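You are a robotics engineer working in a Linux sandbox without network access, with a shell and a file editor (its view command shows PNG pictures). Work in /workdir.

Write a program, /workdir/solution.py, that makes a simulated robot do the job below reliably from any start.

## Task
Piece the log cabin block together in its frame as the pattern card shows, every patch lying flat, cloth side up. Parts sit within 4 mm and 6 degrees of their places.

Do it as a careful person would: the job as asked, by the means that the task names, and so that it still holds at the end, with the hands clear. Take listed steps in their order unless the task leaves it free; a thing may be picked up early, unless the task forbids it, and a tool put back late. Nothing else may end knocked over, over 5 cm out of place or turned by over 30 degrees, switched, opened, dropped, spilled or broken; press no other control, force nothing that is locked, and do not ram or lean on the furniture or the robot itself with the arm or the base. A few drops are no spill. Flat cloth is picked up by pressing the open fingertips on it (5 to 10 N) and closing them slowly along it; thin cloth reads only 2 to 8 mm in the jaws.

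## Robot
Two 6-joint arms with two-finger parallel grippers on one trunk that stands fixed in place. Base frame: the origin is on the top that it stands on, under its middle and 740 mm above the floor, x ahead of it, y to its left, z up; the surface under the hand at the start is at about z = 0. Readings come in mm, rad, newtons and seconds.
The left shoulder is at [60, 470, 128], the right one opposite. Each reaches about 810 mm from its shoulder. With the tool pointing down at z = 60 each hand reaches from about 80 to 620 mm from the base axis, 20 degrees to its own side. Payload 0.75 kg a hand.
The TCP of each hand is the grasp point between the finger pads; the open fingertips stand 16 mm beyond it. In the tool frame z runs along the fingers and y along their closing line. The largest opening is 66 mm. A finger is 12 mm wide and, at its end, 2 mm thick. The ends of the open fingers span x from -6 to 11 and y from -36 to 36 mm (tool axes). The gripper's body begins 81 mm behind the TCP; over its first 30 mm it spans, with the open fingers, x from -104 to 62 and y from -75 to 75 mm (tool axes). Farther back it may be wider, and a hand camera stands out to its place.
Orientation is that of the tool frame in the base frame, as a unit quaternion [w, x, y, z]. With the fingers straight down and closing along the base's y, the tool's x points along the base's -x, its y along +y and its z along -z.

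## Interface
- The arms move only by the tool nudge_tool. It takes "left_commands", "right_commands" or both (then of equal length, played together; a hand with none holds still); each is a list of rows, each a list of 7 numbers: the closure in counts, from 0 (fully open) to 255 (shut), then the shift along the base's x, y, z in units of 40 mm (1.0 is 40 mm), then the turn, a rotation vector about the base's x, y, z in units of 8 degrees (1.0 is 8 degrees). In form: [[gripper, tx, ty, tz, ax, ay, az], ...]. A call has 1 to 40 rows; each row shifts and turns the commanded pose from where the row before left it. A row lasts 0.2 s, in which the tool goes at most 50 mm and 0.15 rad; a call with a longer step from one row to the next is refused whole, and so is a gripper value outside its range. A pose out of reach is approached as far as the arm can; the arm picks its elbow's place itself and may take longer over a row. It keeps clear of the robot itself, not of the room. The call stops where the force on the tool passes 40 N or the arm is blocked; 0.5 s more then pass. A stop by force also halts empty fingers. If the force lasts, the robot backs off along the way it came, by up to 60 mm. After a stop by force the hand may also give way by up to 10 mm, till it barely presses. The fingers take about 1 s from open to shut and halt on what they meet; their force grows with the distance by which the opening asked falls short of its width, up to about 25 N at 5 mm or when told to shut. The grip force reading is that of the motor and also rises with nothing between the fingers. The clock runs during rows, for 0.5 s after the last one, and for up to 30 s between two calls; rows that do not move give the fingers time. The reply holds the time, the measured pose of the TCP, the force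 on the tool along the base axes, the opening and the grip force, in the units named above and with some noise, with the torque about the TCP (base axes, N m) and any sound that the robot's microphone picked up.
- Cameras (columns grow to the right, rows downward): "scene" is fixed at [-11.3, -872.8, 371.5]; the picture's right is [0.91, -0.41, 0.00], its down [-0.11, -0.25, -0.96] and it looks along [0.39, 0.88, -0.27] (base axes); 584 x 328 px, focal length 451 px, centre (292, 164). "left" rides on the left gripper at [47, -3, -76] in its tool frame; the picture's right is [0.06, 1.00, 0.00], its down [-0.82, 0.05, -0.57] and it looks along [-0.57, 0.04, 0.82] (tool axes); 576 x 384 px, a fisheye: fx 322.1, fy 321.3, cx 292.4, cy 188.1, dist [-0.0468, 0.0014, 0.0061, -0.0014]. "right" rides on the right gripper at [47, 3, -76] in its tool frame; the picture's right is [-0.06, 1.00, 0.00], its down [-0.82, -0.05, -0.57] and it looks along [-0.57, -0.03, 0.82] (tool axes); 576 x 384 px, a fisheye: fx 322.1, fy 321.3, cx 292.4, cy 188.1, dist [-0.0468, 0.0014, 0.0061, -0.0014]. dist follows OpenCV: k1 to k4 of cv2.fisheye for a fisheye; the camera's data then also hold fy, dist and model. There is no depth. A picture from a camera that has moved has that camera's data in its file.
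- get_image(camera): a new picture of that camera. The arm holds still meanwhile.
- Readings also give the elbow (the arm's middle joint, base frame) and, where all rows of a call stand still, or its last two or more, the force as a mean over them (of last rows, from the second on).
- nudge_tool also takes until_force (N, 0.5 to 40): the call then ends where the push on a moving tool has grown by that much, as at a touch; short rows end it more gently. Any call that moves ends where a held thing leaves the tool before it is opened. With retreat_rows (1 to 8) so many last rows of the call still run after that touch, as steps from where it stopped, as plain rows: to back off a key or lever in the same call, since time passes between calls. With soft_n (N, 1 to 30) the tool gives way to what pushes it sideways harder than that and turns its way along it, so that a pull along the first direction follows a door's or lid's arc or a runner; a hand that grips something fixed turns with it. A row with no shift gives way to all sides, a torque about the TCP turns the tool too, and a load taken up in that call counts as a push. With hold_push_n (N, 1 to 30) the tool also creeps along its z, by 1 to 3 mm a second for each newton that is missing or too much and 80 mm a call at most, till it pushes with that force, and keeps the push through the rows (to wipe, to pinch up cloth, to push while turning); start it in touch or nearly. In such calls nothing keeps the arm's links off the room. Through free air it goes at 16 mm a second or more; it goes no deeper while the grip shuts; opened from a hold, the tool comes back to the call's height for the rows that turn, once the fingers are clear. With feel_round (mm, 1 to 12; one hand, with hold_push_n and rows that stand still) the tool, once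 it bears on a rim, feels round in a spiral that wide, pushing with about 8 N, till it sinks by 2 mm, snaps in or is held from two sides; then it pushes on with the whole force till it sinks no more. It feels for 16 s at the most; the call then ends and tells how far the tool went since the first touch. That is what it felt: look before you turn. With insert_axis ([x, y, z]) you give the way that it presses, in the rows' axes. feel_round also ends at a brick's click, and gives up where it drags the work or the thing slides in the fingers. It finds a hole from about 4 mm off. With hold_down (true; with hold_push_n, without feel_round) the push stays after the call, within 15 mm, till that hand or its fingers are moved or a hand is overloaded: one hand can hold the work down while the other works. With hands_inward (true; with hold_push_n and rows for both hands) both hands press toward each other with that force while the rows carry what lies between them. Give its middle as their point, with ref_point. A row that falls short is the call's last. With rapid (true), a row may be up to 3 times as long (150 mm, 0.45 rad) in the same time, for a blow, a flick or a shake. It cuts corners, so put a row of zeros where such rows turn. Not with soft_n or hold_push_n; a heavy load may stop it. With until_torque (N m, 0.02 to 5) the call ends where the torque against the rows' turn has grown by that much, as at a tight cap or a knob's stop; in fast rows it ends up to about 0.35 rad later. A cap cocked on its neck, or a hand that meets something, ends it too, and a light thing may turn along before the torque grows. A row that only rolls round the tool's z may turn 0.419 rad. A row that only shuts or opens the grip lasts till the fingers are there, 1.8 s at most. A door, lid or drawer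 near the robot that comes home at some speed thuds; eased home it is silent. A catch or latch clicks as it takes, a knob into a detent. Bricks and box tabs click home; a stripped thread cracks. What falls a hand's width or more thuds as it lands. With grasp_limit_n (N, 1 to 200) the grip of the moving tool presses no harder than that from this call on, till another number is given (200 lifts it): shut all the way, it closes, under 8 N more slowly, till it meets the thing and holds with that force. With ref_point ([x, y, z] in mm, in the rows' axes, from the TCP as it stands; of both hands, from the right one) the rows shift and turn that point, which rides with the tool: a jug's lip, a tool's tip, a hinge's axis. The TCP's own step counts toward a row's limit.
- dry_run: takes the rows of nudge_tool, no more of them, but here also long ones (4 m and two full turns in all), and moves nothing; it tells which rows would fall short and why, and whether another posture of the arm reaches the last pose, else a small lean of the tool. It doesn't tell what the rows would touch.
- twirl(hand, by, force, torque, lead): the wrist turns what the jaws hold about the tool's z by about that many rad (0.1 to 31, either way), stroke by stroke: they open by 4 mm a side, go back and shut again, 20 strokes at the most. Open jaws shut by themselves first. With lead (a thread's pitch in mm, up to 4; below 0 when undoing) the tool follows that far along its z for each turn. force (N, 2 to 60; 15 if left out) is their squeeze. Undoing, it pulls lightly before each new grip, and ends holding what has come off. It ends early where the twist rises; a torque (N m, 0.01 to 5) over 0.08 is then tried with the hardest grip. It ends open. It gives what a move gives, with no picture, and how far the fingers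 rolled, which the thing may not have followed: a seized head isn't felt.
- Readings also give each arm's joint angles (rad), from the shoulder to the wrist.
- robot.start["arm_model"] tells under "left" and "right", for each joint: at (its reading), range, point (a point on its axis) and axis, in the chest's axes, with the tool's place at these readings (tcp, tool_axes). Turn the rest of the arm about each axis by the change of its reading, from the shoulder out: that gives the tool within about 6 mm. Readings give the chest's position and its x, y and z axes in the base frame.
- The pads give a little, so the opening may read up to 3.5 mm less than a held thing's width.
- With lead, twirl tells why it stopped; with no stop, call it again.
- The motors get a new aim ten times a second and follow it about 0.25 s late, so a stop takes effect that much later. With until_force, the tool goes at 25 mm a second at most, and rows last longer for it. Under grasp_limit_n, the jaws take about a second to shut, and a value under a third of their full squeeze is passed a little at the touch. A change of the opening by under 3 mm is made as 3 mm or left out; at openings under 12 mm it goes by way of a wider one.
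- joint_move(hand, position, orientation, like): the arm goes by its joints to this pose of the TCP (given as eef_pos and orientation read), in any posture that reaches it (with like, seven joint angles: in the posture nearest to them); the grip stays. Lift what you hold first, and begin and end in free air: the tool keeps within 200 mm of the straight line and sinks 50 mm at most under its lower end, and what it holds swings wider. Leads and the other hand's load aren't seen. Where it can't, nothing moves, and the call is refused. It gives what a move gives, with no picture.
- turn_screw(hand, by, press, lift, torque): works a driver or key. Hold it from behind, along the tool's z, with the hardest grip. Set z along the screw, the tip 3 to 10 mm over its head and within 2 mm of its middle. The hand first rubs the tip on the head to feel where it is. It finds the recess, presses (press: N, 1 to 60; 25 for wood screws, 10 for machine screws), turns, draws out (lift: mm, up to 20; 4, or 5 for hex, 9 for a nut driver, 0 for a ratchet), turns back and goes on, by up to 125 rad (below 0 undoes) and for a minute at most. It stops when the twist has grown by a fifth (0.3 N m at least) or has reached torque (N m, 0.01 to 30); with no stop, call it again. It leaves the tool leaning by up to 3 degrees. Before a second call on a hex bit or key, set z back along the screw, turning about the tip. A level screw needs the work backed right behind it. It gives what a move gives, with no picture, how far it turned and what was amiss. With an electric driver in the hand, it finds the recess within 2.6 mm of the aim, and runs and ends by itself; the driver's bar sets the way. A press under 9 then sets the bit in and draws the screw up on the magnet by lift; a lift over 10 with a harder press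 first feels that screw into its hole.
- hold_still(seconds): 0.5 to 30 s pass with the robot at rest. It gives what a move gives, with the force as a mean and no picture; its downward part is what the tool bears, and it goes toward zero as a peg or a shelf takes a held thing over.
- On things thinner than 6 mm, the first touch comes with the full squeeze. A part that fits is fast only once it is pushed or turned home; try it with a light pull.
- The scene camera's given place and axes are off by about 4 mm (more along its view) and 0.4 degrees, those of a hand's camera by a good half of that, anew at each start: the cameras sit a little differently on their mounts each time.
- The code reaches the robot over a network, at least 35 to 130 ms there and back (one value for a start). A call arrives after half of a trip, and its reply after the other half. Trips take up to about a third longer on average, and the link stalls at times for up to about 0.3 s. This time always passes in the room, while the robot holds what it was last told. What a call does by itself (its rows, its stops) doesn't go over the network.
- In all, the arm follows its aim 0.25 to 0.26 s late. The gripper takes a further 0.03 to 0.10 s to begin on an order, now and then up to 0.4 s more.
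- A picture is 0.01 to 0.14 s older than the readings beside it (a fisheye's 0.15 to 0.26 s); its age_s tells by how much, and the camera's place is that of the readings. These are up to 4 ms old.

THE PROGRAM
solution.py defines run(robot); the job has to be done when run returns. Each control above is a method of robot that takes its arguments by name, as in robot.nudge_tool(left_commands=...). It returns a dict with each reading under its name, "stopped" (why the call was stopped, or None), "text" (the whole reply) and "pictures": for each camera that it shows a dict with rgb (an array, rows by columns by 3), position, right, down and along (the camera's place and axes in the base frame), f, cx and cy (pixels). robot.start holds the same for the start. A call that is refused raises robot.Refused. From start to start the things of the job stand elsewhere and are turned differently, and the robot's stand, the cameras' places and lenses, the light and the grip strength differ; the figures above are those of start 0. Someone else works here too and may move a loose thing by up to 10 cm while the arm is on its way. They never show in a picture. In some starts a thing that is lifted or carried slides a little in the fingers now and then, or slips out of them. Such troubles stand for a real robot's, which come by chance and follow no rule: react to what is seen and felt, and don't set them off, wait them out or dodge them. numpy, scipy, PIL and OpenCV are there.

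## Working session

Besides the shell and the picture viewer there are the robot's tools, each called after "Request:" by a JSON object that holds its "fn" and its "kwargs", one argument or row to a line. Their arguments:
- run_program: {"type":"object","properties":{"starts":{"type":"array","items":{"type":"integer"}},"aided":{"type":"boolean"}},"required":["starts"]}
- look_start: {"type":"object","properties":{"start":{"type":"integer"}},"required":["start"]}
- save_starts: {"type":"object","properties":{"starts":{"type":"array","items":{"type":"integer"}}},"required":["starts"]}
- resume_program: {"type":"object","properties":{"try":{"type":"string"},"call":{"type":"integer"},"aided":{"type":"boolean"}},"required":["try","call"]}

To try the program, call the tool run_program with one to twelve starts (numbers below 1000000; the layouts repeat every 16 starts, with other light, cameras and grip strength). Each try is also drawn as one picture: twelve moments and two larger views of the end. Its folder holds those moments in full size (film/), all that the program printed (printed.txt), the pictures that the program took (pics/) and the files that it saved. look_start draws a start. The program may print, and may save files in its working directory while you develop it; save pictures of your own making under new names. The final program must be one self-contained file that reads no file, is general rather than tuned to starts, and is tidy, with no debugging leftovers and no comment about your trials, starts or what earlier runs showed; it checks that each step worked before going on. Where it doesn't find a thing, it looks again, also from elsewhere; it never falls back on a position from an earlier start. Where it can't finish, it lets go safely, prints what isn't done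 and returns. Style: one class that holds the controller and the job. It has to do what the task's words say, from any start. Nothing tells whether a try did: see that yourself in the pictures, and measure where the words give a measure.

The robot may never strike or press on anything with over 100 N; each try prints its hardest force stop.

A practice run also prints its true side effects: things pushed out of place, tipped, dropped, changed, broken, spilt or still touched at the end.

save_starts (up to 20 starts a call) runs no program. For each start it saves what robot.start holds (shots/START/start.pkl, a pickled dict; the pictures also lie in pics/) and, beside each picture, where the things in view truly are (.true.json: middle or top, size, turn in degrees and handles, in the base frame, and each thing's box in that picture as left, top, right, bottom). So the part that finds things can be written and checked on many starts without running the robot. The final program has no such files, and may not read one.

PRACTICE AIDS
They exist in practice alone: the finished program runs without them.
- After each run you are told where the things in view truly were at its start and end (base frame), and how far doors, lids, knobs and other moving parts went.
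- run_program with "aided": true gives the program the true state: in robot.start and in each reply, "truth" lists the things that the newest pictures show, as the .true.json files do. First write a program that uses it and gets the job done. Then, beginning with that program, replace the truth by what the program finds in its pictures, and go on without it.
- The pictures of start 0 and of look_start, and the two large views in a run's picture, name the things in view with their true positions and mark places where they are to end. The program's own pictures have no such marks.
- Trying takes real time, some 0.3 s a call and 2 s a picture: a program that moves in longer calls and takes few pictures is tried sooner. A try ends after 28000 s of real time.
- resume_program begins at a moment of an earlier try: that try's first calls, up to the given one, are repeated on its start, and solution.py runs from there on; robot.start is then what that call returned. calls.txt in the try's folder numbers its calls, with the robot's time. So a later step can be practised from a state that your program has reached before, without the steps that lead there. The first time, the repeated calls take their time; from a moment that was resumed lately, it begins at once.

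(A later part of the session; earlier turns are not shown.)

```bash
cd /workdir; sed -n 1,620p solution.py
```

```text
"""Piece a log cabin block together in its frame, as the pattern card shows.

Every picture of a hand camera is matched against a box model of the frame and
the patches. One Kalman filter learns from it where these lie and how each arm's
readings are off. The patches are laid from the outer round inward, each
measured in the hand, let into its slot and checked there.
Lengths are in mm, angles in rad, and a pose is a pair (position, axes).
"""
import itertools
import time
from contextlib import contextmanager, suppress
from functools import lru_cache
from types import SimpleNamespace

import cv2
import numpy as np
from scipy.ndimage import gaussian_filter1d
from scipy.spatial.transform import Rotation

# The block: each patch's length in cells and its colour relative to the table's.
PITCH, WIDTH, THICK, BACKING = 28.0, 27.0, 18.0, 3.0
CLOTHS = {
    "red": (1, (0.97, 0.36, 0.42)), "cream": (1, (1.27, 1.33, 1.36)),
    "yellow": (2, (1.20, 1.11, 0.48)), "green": (2, (0.46, 0.82, 0.60)),
    "teal": (3, (0.31, 0.78, 0.95)), "pink": (3, (1.23, 0.93, 1.22)),
    "white": (4, (1.31, 1.45, 1.72)), "blue": (4, (0.33, 0.52, 1.06)),
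    "purple": (5, (0.56, 0.41, 0.98)), "orange": (5, (1.30, 0.95, 0.57)),
    "beige": (6, (1.07, 1.01, 0.92)), "brown": (6, (0.60, 0.46, 0.43)),
    "black": (7, (0.33, 0.35, 0.43)),
}
TABLE_COLOUR, PAPER_COLOUR = (1.0, 1.0, 1.0), (1.38, 1.44, 1.62)
RIM_COLOUR, FLOOR_COLOUR, WOOD_COLOUR = (0.56, 0.46, 0.42), (0.96, 0.91, 0.80), (1.05, 0.98, 0.87)
SIDE_TONE, SHADE = 0.73, 0.68           # a box's sides are this much darker, and upright faces again
BEVEL = np.array([0.2, 0.15, 1.3])      # by this much a box looks smaller than it is
INNER, OUTER, FLOOR = 99.0, 117.0, 8.0  # the frame's half widths and its floor's height
BRACKET = (55.0, 140.0)                 # its corner brackets lie between these half widths
FOOT, FOOT_HEIGHT = 115.0, 85.0         # the hand has to stay out of this cylinder round an arm's foot
TABLE_REACH = 680.0                     # how far aside patches are sought
RARITY = {"cloth": 0.0, "wood": 0.15, "side": 0.2}  # what speaks against each face being up

# The card: half its size, its slope, and the middle and cell size of its drawing.
CARD_HALF, CARD_SLOPE = np.array([151.0, 210.0, 1.0]), np.radians(62)
DRAWING_AT, DRAWING_CELL = np.array([4.0, -72.0]), 34.4

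# The hand, in tool axes. Finger outlines are given from the pad's face outward.
FULL_OPENING = 65.9
TIP = np.array([4.0, 0.0, 15.7])
TIP_EDGES = np.array([[(12.8, 7.1, -1.4), (9.0, 0.85, 15.65)], [(9.0, 0, 15.65), (-1.1, 0, 15.65)],
                      [(-1.1, 0, 15.65), (-4.5, 0, -4.35)]])
FINGER = np.array([(9, 0, 16), (22, 25, -35), (29, 21, -48), (28, 27, -52), (20, 32, -56),
                   (0, 70, -60), (-40, 70, -70), (-40, 0, -70), (-14, 0, -50), (-1.1, 0, 16)])
HAND_BODY = np.array([*itertools.product((-22, 22), range(-77, 78, 22), (-72, -100)),     # the fingers' rail
                      *itertools.product(range(-108, -20, 21), (-24, 24), (-97, -142)),  # the bracket
                      *itertools.product((42, 62), (-10, 10), (-74, -97)),               # the camera
                      *itertools.product((-42, 0, 42), (-42, 0, 42), (-150, -200))], float)
FINGER_HULL = np.array([(-2, 3, 16), (10, 3, 16), (-14, 15, -17), (20, 15, -17), (-28, 27, -50), (28, 27, -50)])
CORNERS = np.array(list(itertools.product((-1, 1), repeat=3)))
AROUND = np.radians(range(0, 360, 30))
DOWN = np.diag([-1.0, 1.0, -1.0])
GAZES = np.array([(-0.47, 0, 0.883), (-0.26, 0, 0.966)])  # lines of sight between and before the fingertips

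# An arm: its joints among the readings, their give (rad per N m) and their friction (rad).
JOINTS = [0, 1, 3, 4, 5, 6]
GIVE = np.array([0, 2.2, 3.3, 20, 20, 0]) * 1e-3
FRICTION = np.array([2.8, 0.5, 0.5, 2.2, 3.5, 2.4]) * 1e-3
FRICTION_PER_LOAD = np.array([0, 1.8, 1.8, 0, 0, 0]) * 1e-3
STOP_SCATTER = np.array([1.5, 2.5, 4, 2.5, 4, 3]) * 1e-3

# What the filter learns about an arm, and how far each figure may be off at first.
OFFSETS, MOUNT, BASE, LINKS, LOCAL = (slice(0, 6), slice(6, 12), slice(12, 18), slice(18, 20),
                                      slice(20, 26))
ARM_DOUBT = np.array([0.02, 0.02, 0.02, 0.04, 0.04, 0.05, 2, 2, 2.5, 0.005, 0.005, 0.005,
                      5, 4, 2, 0.007, 0.007, 0.002, 2, 2, 0.6, 0.6, 0.5, 0.002, 0.002, 0.002])
AS_READ = np.zeros(len(ARM_DOUBT))

GRAIN, SPAN = PITCH / 10, 320           # a picture laid out on a plane: pixel size and side
GRIP_DEPTH = 8.0                        # how far the fingertips reach down a patch's sides
ROLL = np.radians(52)                   # how far the hand tilts a patch to roll it over
CARRY_HEIGHT = 55.0                     # nothing travels lower than this
PRESS = 6.0                             # the force (N) on a patch that is drawn along
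OUTWARD = (0.0, 1.5, 1.8, 1.3)          # each round lies this far out, to leave room in the middle
STATIONS = np.array([(x, side * y, THICK) for side in (-1, 1)
                     for x, y in ((480, 150), (500, 400), (320, 290), (220, 420), (170, 150))])

# How a patch may shift and turn, in its own axes and per mm of doubt: lying flat, and held.
RESTING = np.array([1, 1, 0.1, 0.002, 0.002, 0.03])
HELD = np.array([1, 0.2, 0.5, 0.005, 0.015, 0.005])


class Trouble(Exception):
    """A step did not work; the job may still go on in another way."""


@contextmanager
def reported():
    """Print a Trouble and go on."""
    try:
        yield
    except Trouble as trouble:
        print(trouble)


def by_cost(option):
    return option.cost


# ---------------------------------------------------------------- poses and boxes


def turn(vector):
    """The axes after a turn by this rotation vector."""
    return cv2.Rodrigues(np.asarray(vector, float))[0]


def turn_of(axes):
    return Rotation.from_matrix(axes).as_rotvec()


def about_y(angle):
    c, s = np.cos(angle), np.sin(angle)
    return np.array([[c, 0, s], [0, 1, 0], [-s, 0, c]])


def about_z(angle):
    c, s = np.cos(angle), np.sin(angle)
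    return np.array([[c, -s, 0], [s, c, 0], [0, 0, 1]])


def yaw_of(axes):
    return np.arctan2(axes[1, 0], axes[0, 0])


def wrap(angle, period):
    return (angle + period / 2) % period - period / 2


def compose(a, b):
    return a[0] + a[1] @ b[0], a[1] @ b[1]


def invert(pose):
    return -pose[1].T @ pose[0], pose[1].T


def carry(pose, points):
    """Points given in a pose's own axes, in the axes that the pose is given in."""
    return pose[0] + points @ pose[1].T


def shifted(pose, twist):
    """A pose after a twist: a shift and a rotation vector, six figures in all."""
    return pose[0] + twist[:3], turn(twist[3:]) @ pose[1]


def twist_to(a, b):
    return np.r_[b[0] - a[0], turn_of(b[1] @ a[1].T)]


def twists(pose_of, values):
    """How a pose shifts and turns with each of the values it depends on."""
    base = pose_of(values)
    return np.array([twist_to(base, pose_of(values + 1e-5 * e)) for e in np.eye(len(values))]).T * 1e5


def raised(pose, height):
    return pose[0] + [0, 0, height], pose[1]


def spun(pose, angle):
    return pose[0], pose[1] @ about_z(angle)


def lying(patch, x, y, yaw, base=0.0):
    """The pose of a patch that lies flat at this height."""
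    return np.array([x, y, base + patch.half[2]]), about_z(yaw)


def painted(colour):
    """The colours of a box's faces, in the order -x, +x, -y, +y, -z, +z."""
    return np.outer([SIDE_TONE] * 5 + [1], colour)


def shape(patch, up):
    """The box that a patch is with its "cloth", a "side" or its "wood" backing up."""
    section = (THICK, WIDTH) if up == "side" else (WIDTH, THICK)
    colours = painted(patch.cloth)
    colours[4] = WOOD_COLOUR
    colours = colours[{"cloth": [0, 1, 2, 3, 4, 5], "side": [0, 1, 4, 5, 3, 2], "wood": [0, 1, 3, 2, 5, 4]}[up]]
    return dict(up=up, half=np.array([patch.cells * PITCH - 1, *section]) / 2, colours=colours,
                bevel=BEVEL + [0, BACKING / 2 * (up == "side"), 0])


def log_cabin(quarter, sense):
    """The slots (x, y, yaw) of a log cabin block, from its middle round and round outward."""
    low, high, slots = np.zeros(2), np.zeros(2), [(0.0, 0.0, 0.0)]
    for strip in range(len(CLOTHS) - 1):
        side = (quarter + sense * strip) % 4
        axis, edge = side % 2, high if side < 2 else low
        edge[axis] += 1 if side < 2 else -1
        middle = (low + high) / 2
        middle[axis] = edge[axis]
        slots.append((*(middle * PITCH), np.pi / 2 * (1 - axis)))
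    return slots


def lattice(*values):
    """Every combination of one value from each list, as the rows of an array."""
    return np.array(list(itertools.product(*map(np.atleast_1d, values))), float)


def corners(half):
    return CORNERS * half


@lru_cache(None)
def hand_hull(opening):
    """Points round the hand at this opening, in tool axes."""
    finger = FINGER_HULL + [0, opening / 2, 0]
    return np.vstack([HAND_BODY, finger, finger * [1, -1, 1]])


def tool_axes(yaw, lean):
    """Fingers down and closing across the yaw; a positive lean points them along it."""
    return about_z(yaw) @ about_y(-lean) @ DOWN


def heading_of(tool):
    """The yaw from which tool_axes makes the axes of this pose."""
    return yaw_of(-tool[1])


# ----------------------------------------------------------------------- pictures


def camera_of(picture):
    """The camera's pose as it is read."""
    u, _, v = np.linalg.svd(np.array([picture["right"], picture["down"], picture["along"]]).T)
    return np.array(picture["position"], float), u @ v


def lens_stretch(lens, angle):
    return 1 + sum(k * angle ** (2 * i + 2) for i, k in enumerate(lens["dist"]))


def project(lens, camera, points):
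    """The pixels at which a fisheye camera sees the points."""
    seen = (points - camera[0]) @ camera[1]
    radius = np.hypot(seen[..., 0], seen[..., 1]) + 1e-9
    angle = np.minimum(np.arctan2(radius, seen[..., 2]), 1.4)
    scale = angle * lens_stretch(lens, angle) / radius
    return seen[..., :2] * scale[..., None] * [lens["f"], lens["fy"]] + [lens["cx"], lens["cy"]]


def rays(lens, camera, pixels):
    """The directions in which a fisheye camera's pixels look."""
    flat = (pixels - [lens["cx"], lens["cy"]]) / [lens["f"], lens["fy"]]
    radius = angle = np.linalg.norm(flat, axis=-1, keepdims=True) + 1e-9
    for _ in range(5):
        angle = radius / lens_stretch(lens, angle)
    return np.concatenate([flat / radius * np.sin(angle), np.cos(angle)], -1) @ camera[1].T


def cast(origin, directions, boxes):
    """For each ray the first box that it meets, on which face, and how far off."""
    axes, halves = np.array([b.pose[1] for b in boxes]), np.array([b.half for b in boxes])
    start = np.array([(origin - b.pose[0]) @ b.pose[1] for b in boxes])
    step = np.einsum("mji,nj->nmi", axes, directions) + 1e-12
    a, b = (-halves - start) / step, (halves - start) / step
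    entries = np.minimum(a, b)
    entry = entries.max(-1)
    entry = np.where((entry > 0) & (entry < np.maximum(a, b).min(-1)), entry, 1e6)
    each, first = np.arange(len(directions)), entry.argmin(1)
    axis = entries[each, first].argmax(-1)
    return first, 2 * axis + (step[each, first, axis] < 0), entry[each, first]


def render(origin, directions, boxes):
    """What each ray should show."""
    first, face, distance = cast(origin, directions, boxes)
    return SimpleNamespace(first=first, face=face, distance=distance,
                           colours=np.array([box.colours for box in boxes])[first, face],
                           level=np.array([box.level for box in boxes])[first, face])


def sample(image, pixels, **options):
    """The image's values at pixels given in an array of any shape."""
    at = pixels.reshape(len(pixels), -1, 2).astype(np.float32)
    values = cv2.remap(image, at[..., 0], at[..., 1], cv2.INTER_LINEAR, **options)
    return values.reshape(pixels.shape[:-1] + image.shape[2:])


def log_colour(colour):
    return np.log(colour + 10.0)


def colour_error(seen, due):
    """How two colours differ: in brightness, and (squared) in hue."""
    error = log_colour(seen) - log_colour(due)
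    brightness = error.mean(-1)
    return brightness, ((error - brightness[..., None]) ** 2).sum(-1)


def unlikeness(seen, colour):
    """From 0 to 1: how little what is seen is like a colour, in dimmer or brighter light."""
    misfits = []
    for light in (0.6, 0.8, 1.0, 1.25):
        brightness, hue = colour_error(seen, np.minimum(light * colour, 255).astype(np.float32))
        misfits.append(hue / 0.07 ** 2 + (brightness / 0.15) ** 2 + (np.log(light) / 0.4) ** 2)
    return 1 - 1 / (1 + np.min(misfits, axis=0) / 4)


def moved_by(image, columns, rows=0):
    """The image with each pixel taken from so many columns and rows farther on."""
    return np.roll(image, (-rows, -columns), (0, 1))


def turned(image, yaw):
    """A laid-out picture in axes turned by this yaw."""
    matrix = cv2.getRotationMatrix2D(((SPAN - 1) / 2,) * 2, float(np.degrees(yaw)), 1)
    return cv2.warpAffine(image.astype(np.float32), matrix, (SPAN, SPAN))


@lru_cache(None)
def edge_stretches(half):
    """A box's eight level edges in stretches of five points, clockwise, and the edge of each."""
    stretches, edges = [], []
    for edge, (axis, side, level) in enumerate(itertools.product((0, 1), (-1, 1), (-1, 1))):
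        count, end = round(half[axis] / 4.5), side * (1 - 2 * axis) * (half[axis] - 1.5)
        points = np.zeros((count, 5, 3))
        points[..., axis] = np.linspace(-end, end, count * 5).reshape(-1, 5)
        points[..., 1 - axis], points[..., 2] = side * half[1 - axis], level * half[2]
        stretches.append(points)
        edges += [edge] * count
    return np.concatenate(stretches), np.array(edges)


def normals_of(pixels):
    """The outward direction across each stretch of an outline in a picture."""
    along = pixels[:, -1] - pixels[:, 0]
    return along[:, ::-1] * [1, -1] / (np.linalg.norm(along, axis=1, keepdims=True) + 1e-9)


def colour_steps(image, hidden, pixels, due, shaded, reach):
    """Across each stretch: the offsets of colour steps, and how likely the inner colour ends there."""
    offsets = np.arange(-reach - 3.0, reach + 4)
    points = np.concatenate([pixels, (pixels[:, 1:] + pixels[:, :-1]) / 2], 1)
    grid = points[:, :, None] + normals_of(pixels)[:, None, None] * offsets[:, None]
    covered = sample(hidden, grid[:, :5:2], borderValue=1).any(1)
    # Dark cloth has a pale print and pale cloth a dark one; these ranks leave the print out.
    ranked = np.sort(sample(image, grid, borderMode=cv2.BORDER_REPLICATE), 1)
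    profile = np.where(due[0].min(1)[:, None, None] > 100, ranked[:, 4:7].mean(1), ranked[:, :3].mean(1))
    slope = np.linalg.norm(gaussian_filter1d(profile, 0.6, 1, order=1), axis=-1)
    before, here, after = slope[:, 2:-4], slope[:, 3:-3], slope[:, 4:-2]
    peak = (here > before) & (here >= after) & (here > 1.5) & ~covered[:, 1:-5] & ~covered[:, 5:-1]
    fraction = 0.5 * (before - after) / np.minimum(before + after - 2 * here, -1e-6)

    def strength(share, colours):
        return here ** 2 / (here ** 2 + (2 + share * np.linalg.norm(colours, axis=1, keepdims=True)) ** 2)

    inner, outer, slack = profile[:, 1:-5], profile[:, 5:-1], np.where(shaded, 1.6, 1)[..., None]
    light0, hue0 = colour_error(inner, due[0][:, None])
    light1, hue1 = colour_error(outer, due[1][:, None])
    inside = (1 + (hue0 / 0.24 ** 2 + light0 ** 2) / slack[0] ** 2) ** -2
    outside = (1 + (hue1 / 0.4 ** 2 + ((light1 - light0) / 0.8) ** 2) / slack[1] ** 2) ** -2
    seam = np.clip(colour_error(inner, outer)[0] / 0.9, 0, 1) * ~shaded[0, :, None]
    likeness = peak * inside * np.maximum(strength(0.06, due[1] - due[0]) * np.maximum(outside, 0.15),
                                          strength(0.02, due[0]) * seam)
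    return offsets[3:-3] + peak * fraction, likeness, ~covered[:, reach + 1:reach + 6].any(1)


def nearest_steps(offsets, likeness, spread):
    """The offset of the likely step near each stretch, and the trust in it."""
    weights = likeness * np.exp(-0.5 * (offsets / spread[:, None]) ** 2)
    total = weights.sum(1)
    return (weights * offsets).sum(1) / (total + 1e-12), total / (total + 0.08)


# ------------------------------------------------------------------ an arm's model


def limb_points(arm, joints, errors):
    """The elbow, the wrist and the tool's pose at these joint readings."""
    q = (joints + errors[OFFSETS]) * arm.signs
    shoulder, base = shifted((arm.shoulder, np.eye(3)), errors[BASE])
    upper, fore = arm.links + errors[LINKS]
    waist = base @ about_z(q[0])
    forearm = waist @ about_y(q[1] + q[2])
    elbow = shoulder + upper * waist @ about_y(q[1] + arm.crook)[:, 2]
    wrist = elbow + fore * forearm[:, 2]
    axes = forearm @ about_z(q[3]) @ about_y(q[4]) @ about_z(q[5])
    return elbow, wrist, shifted((wrist + arm.hand * axes[:, 2], axes), errors[LOCAL])


def tool_pose(arm, joints, errors):
    return limb_points(arm, joints, errors)[2]


def camera_pose(arm, joints, errors):
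    return compose(tool_pose(arm, joints, errors), shifted(arm.mount, errors[MOUNT]))


def joints_for(arm, pose):
    """The joint readings at which the tool truly has this pose; None if out of reach."""
    base = shifted((arm.shoulder, np.eye(3)), arm.errors[BASE])
    position, axes = compose(invert(base), shifted(pose, -arm.errors[LOCAL]))
    upper, fore = arm.links + arm.errors[LINKS]
    wrist = position - arm.hand * axes[:, 2]
    span = np.linalg.norm(wrist)
    if not 130 < span < upper + fore - 8:
        return None
    waist = np.arctan2(wrist[1], wrist[0])
    lift = np.arccos(wrist[2] / span) - np.arccos((upper ** 2 + span ** 2 - fore ** 2) / (2 * upper * span))
    bend = np.arccos((span ** 2 - upper ** 2 - fore ** 2) / (2 * upper * fore))
    hand = (about_z(waist) @ about_y(lift + bend)).T @ axes
    joints = np.array([waist, lift - arm.crook, bend + arm.crook, np.arctan2(hand[1, 2], hand[0, 2]),
                       np.arccos(hand[2, 2]), np.arctan2(hand[2, 1], -hand[2, 0])])
    joints = joints * arm.signs - arm.errors[OFFSETS]
    inside = (joints > arm.limits[:, 0] + 0.07) & (joints < arm.limits[:, 1] - 0.07)
    return joints if inside.all() and joints[4] > 0.3 else None


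def gravity_load(arm, joints):
    """The torque of the arm's own weight on each joint, in N m."""
    def energy(q):
        elbow, wrist, tool = limb_points(arm, q, AS_READ)
        return 9.81e-3 * (1.05 * elbow[2] + 0.85 * wrist[2] + 0.45 * tool[0][2])
    level = energy(joints)
    return np.array([level - energy(joints + 1e-4 * e) for e in np.eye(6)]) * 1e4


def softness(arm, joints):
    """How far the joints let the tool yield upward, in mm per N."""
    return GIVE @ twists(lambda q: tool_pose(arm, q, AS_READ), joints)[2] ** 2 / 1000


class Quilter:
    """The controller and the job."""

    def __init__(self, robot):
        self.robot = robot
        self.arms = [self.new_arm(name, number) for number, name in enumerate(("left", "right"))]
        # The filter's state is each arm's errors and each body's pose; an index tells which figures are whose.
        indices = (slice(first, first + 6) for first in itertools.count(2 * len(ARM_DOUBT), 6))
        self.frame = SimpleNamespace(name="frame", index=next(indices), pose=None, holder=None)
        self.patches = [self.new_patch(name, next(indices)) for name in CLOTHS]
        self.doubt = np.diag(np.r_[ARM_DOUBT, ARM_DOUBT, np.ones(6 + 6 * len(self.patches))] ** 2)
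        self.card = None    # the pattern card's pose
        self.active = None  # the arm at work; the other one is parked
        self.read(robot.start)
        for arm in self.arms:
            self.aim_afresh(arm)
            arm.last_look, arm.blind = arm.joints, self.finger_mask(arm, FULL_OPENING)

    def new_arm(self, name, number):
        """An arm's build, its camera and its state, from what the robot tells at the start."""
        start = self.robot.start
        model = {key: np.array(value, float) for key, value in start["arm_model"][name].items()}
        shoulder, elbow, wrist = model["point"][[1, 3, 5]]
        upper, side = elbow - shoulder, np.sign(model["axis"][0, 2])
        ahead = np.cross(model["axis"][1], [0, 0, 1])
        return SimpleNamespace(
            name=name, signs=np.array([side, 1, 1, side, 1, side]), limits=model["range"][JOINTS],
            shoulder=shoulder + start["chest position"], hand=np.linalg.norm(model["tcp"] - wrist),
            links=np.linalg.norm([upper, wrist - elbow], axis=1),
            crook=np.arctan2(upper @ ahead, upper[2]) - model["at"][1],
            mount=compose(invert(self.read_pose(start, name)), camera_of(start["pictures"][name])),
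            index=slice(number * len(ARM_DOUBT), (number + 1) * len(ARM_DOUBT)), errors=AS_READ.copy(),
            friction=np.ones(6), lens=start["pictures"][name], grip=0, load=None)

    @staticmethod
    def new_patch(name, index):
        cells, colour = CLOTHS[name]
        patch = SimpleNamespace(
            name=name, cells=cells, cloth=np.array(colour), index=index,
            slot=None,              # where it belongs: x, y and yaw in the frame's axes
            pose=None,              # in its holder's tool axes while it is held; None while it is lost
            holder=None,
            hints=[],               # where to search for it first
            roll_axis=np.zeros(3),  # about which axis it was last rolled over
            unsure=False,           # it was touched and has not been measured since
            waiting=False,          # it can be moved only once other patches have made room
            tries=0, drags=0,
            balks=0)                # failed picks in a row
        vars(patch).update(shape(patch, "cloth"))
        return patch

    # ------------------------------------------------------------------ moving

    @staticmethod
    def read_pose(reply, name):
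        axes = Rotation.from_quat(np.roll(reply[name + "_orientation"], -1)).as_matrix()
        return np.array(reply[name + "_eef_pos"], float), axes

    @staticmethod
    def refine_joints(arm, pose):
        """Sharpen the coarse joint readings with the tool's pose as it is read."""
        weights = np.array([10, 10, 10, 1200, 1200, 1200.0])
        slopes = twists(lambda q: tool_pose(arm, q, AS_READ), arm.joints) * weights[:, None]
        miss = twist_to(tool_pose(arm, arm.joints, AS_READ), pose) * weights
        arm.joints = arm.joints + np.linalg.solve(slopes.T @ slopes + 2000 ** 2 * np.eye(6), slopes.T @ miss)

    def read(self, reply):
        for arm in self.arms:
            arm.joints = np.array(reply[arm.name + "_joint angles"])[JOINTS]
            arm.opening, arm.force = reply[arm.name + "_width"], reply[arm.name + "_contact_force"]
            self.refine_joints(arm, self.read_pose(reply, arm.name))

    @staticmethod
    def tool(arm):
        """The tool's true pose, so far as the arm's errors are known."""
        return tool_pose(arm, arm.joints, arm.errors)

    @staticmethod
    def aim_afresh(arm):
        """Take the commanded pose to be where the arm is, but for its sag."""
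        arm.aim = tool_pose(arm, arm.joints - GIVE * gravity_load(arm, arm.joints), AS_READ)
        arm.lag_doubt = np.diag([3, 3, 6, 0.01, 0.01, 0.01] + [0.25] * 6) ** 2

    def play(self, arm, rows):
        """Run rows of nudge_tool; a stop or a patch that leaves the fingers is raised as Trouble."""
        for first in range(0, len(rows), 40):
            try:
                reply = self.robot.nudge_tool(**{arm.name + "_commands": rows[first:first + 40]})
            except self.robot.Refused as refusal:
                raise Trouble(f"the {arm.name} arm's move is refused: {refusal}") from None
            self.read(reply)
            if reply["stopped"]:
                arm.aim = self.read_pose(reply, arm.name)
                arm.lag_doubt[:6, :6] += np.diag([3, 3, 4, 0.01, 0.01, 0.01]) ** 2
            if arm.load and arm.opening < THICK - 5:
                self.lose(arm.load, "slipped out of the fingers")
            if reply["stopped"]:
                raise Trouble(f"the {arm.name} arm {reply['stopped']}")

    @staticmethod
    def closure(opening):
        return round(255 * (1 - opening / FULL_OPENING))

    def set_opening(self, arm, opening):
        arm.grip = self.closure(opening)
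        self.play(arm, [[arm.grip, 0, 0, 0, 0, 0, 0]])

    def follow(self, arm, path, learn=True):
        """Go through joint positions, aiming past each by the joints' sag and friction."""
        rows, start, last, push = [], arm.joints, arm.joints, np.zeros(6)
        for joints in path:
            load = gravity_load(arm, joints)
            push = np.clip(push + (joints - last) / 0.0007, -1, 1)
            drag = push * (FRICTION + FRICTION_PER_LOAD * np.abs(load))
            order = joints - GIVE * load + drag * arm.friction
            aim = tool_pose(arm, order, AS_READ)
            step = twist_to(arm.aim, aim)
            count = 1 + int(max(np.linalg.norm(step[:3]) / 48, np.linalg.norm(step[3:]) / 0.145))
            rows += [[arm.grip, *(step / count / np.repeat([40, np.radians(8)], 3)).tolist()]] * count
            arm.aim, last = aim, joints
        self.play(arm, rows)
        if learn:
            stuck = (np.abs(push) == 1) & (np.abs(arm.joints - start) < 0.0004)
            self.learn_lag(arm, order, drag, arm.joints - last - 0.002 * push * stuck,
                           min(1.0, np.abs(last - start).max() / 0.5))

    @staticmethod
    def learn_lag(arm, order, drag, miss, far):
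        """From where the joints came to rest, correct the commanded pose and their friction."""
        doubt = arm.lag_doubt
        doubt[:6, :6] += np.diag(np.repeat([0.4 + 1.5 * far, 0.001 + 0.003 * far], 3) ** 2)
        slopes = np.c_[np.linalg.inv(twists(lambda q: tool_pose(arm, q, AS_READ), order)), -np.diag(drag)]
        scatter = np.diag((STOP_SCATTER * (1 + far)) ** 2)
        sureness = np.linalg.inv(slopes @ doubt @ slopes.T + scatter)
        gain = doubt @ slopes.T @ sureness
        change = gain @ miss / max(1, np.sqrt(miss @ sureness @ miss) / 4)
        arm.aim = shifted(arm.aim, change[:6])
        arm.friction = np.clip(arm.friction + change[6:], 0.4, 2.0)
        arm.lag_doubt = doubt - gain @ slopes @ doubt

    @staticmethod
    def hull(arm, opening):
        """Points round the hand and what it holds, in tool axes."""
        hand = hand_hull(round(opening))
        return np.vstack([hand, carry(arm.load.pose, corners(arm.load.half))]) if arm.load else hand

    def room(self, arm, pose, opening):
        """How far the hand at this pose keeps from the card, the trunk and the arms' feet."""
        points = carry(pose, self.hull(arm, opening))
        if self.card is None:
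            to_card = 470 + 0.5 * points[:, 2] - points[:, 0]
        else:
            x, y, z = carry(invert(self.card), points).T
            to_card = np.max([np.abs(y) - CARD_HALF[1] - 15, x - CARD_HALF[0] - 15, z], axis=0)
        posts = np.array([(0, 0)] + [other.shoulder[:2] for other in self.arms])
        to_posts = np.linalg.norm(points[:, None, :2] - posts, axis=-1)
        to_feet = np.maximum(to_posts[:, 1:] - FOOT, points[:, 2:] - FOOT_HEIGHT)
        return min(to_card.min(), to_posts.min() - 55, to_feet.min())

    def strain(self, arm, pose, opening, room=6):
        """How awkward a pose is for the arm, if it can be had with this much room at all."""
        joints = joints_for(arm, raised(pose, 15))
        free = -np.inf if joints is None else self.room(arm, pose, opening)
        if free < room:
            return np.inf
        excess = [(0.75 + arm.crook - joints[2]) / 0.3, (abs(joints[3]) - 1.0) / 0.5, (0.8 - joints[4]) / 0.3,
                  (abs(joints[5]) - 2.5) / 0.4, (30 - free) / 15]
        return np.square(np.maximum(excess, 0)).sum() + 0.02 * abs(joints[5])

    @staticmethod
    def within_reach(arm, pose, stray=150):
        """Joints for this pose, or for the nearest one toward the arm's easy reach."""
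        outward = np.r_[pose[0][:2] - arm.shoulder[:2], 0]
        outward *= np.sign(np.linalg.norm(outward) - 350) / np.linalg.norm(outward)
        for pull in range(0, stray, 4):
            joints = joints_for(arm, (pose[0] - pull * outward, pose[1]))
            if joints is not None:
                return joints
        raise Trouble(f"the {arm.name} arm cannot reach {pose[0].round()}")

    def glide(self, arm, pose, learn=True, stray=14):
        """A short, nearly straight move."""
        goal = self.within_reach(arm, pose, stray)
        count = 2 + int(np.linalg.norm(pose[0] - self.tool(arm)[0]) / 12)
        count = max(count, int(np.abs(goal - arm.joints).max() / 0.08))
```

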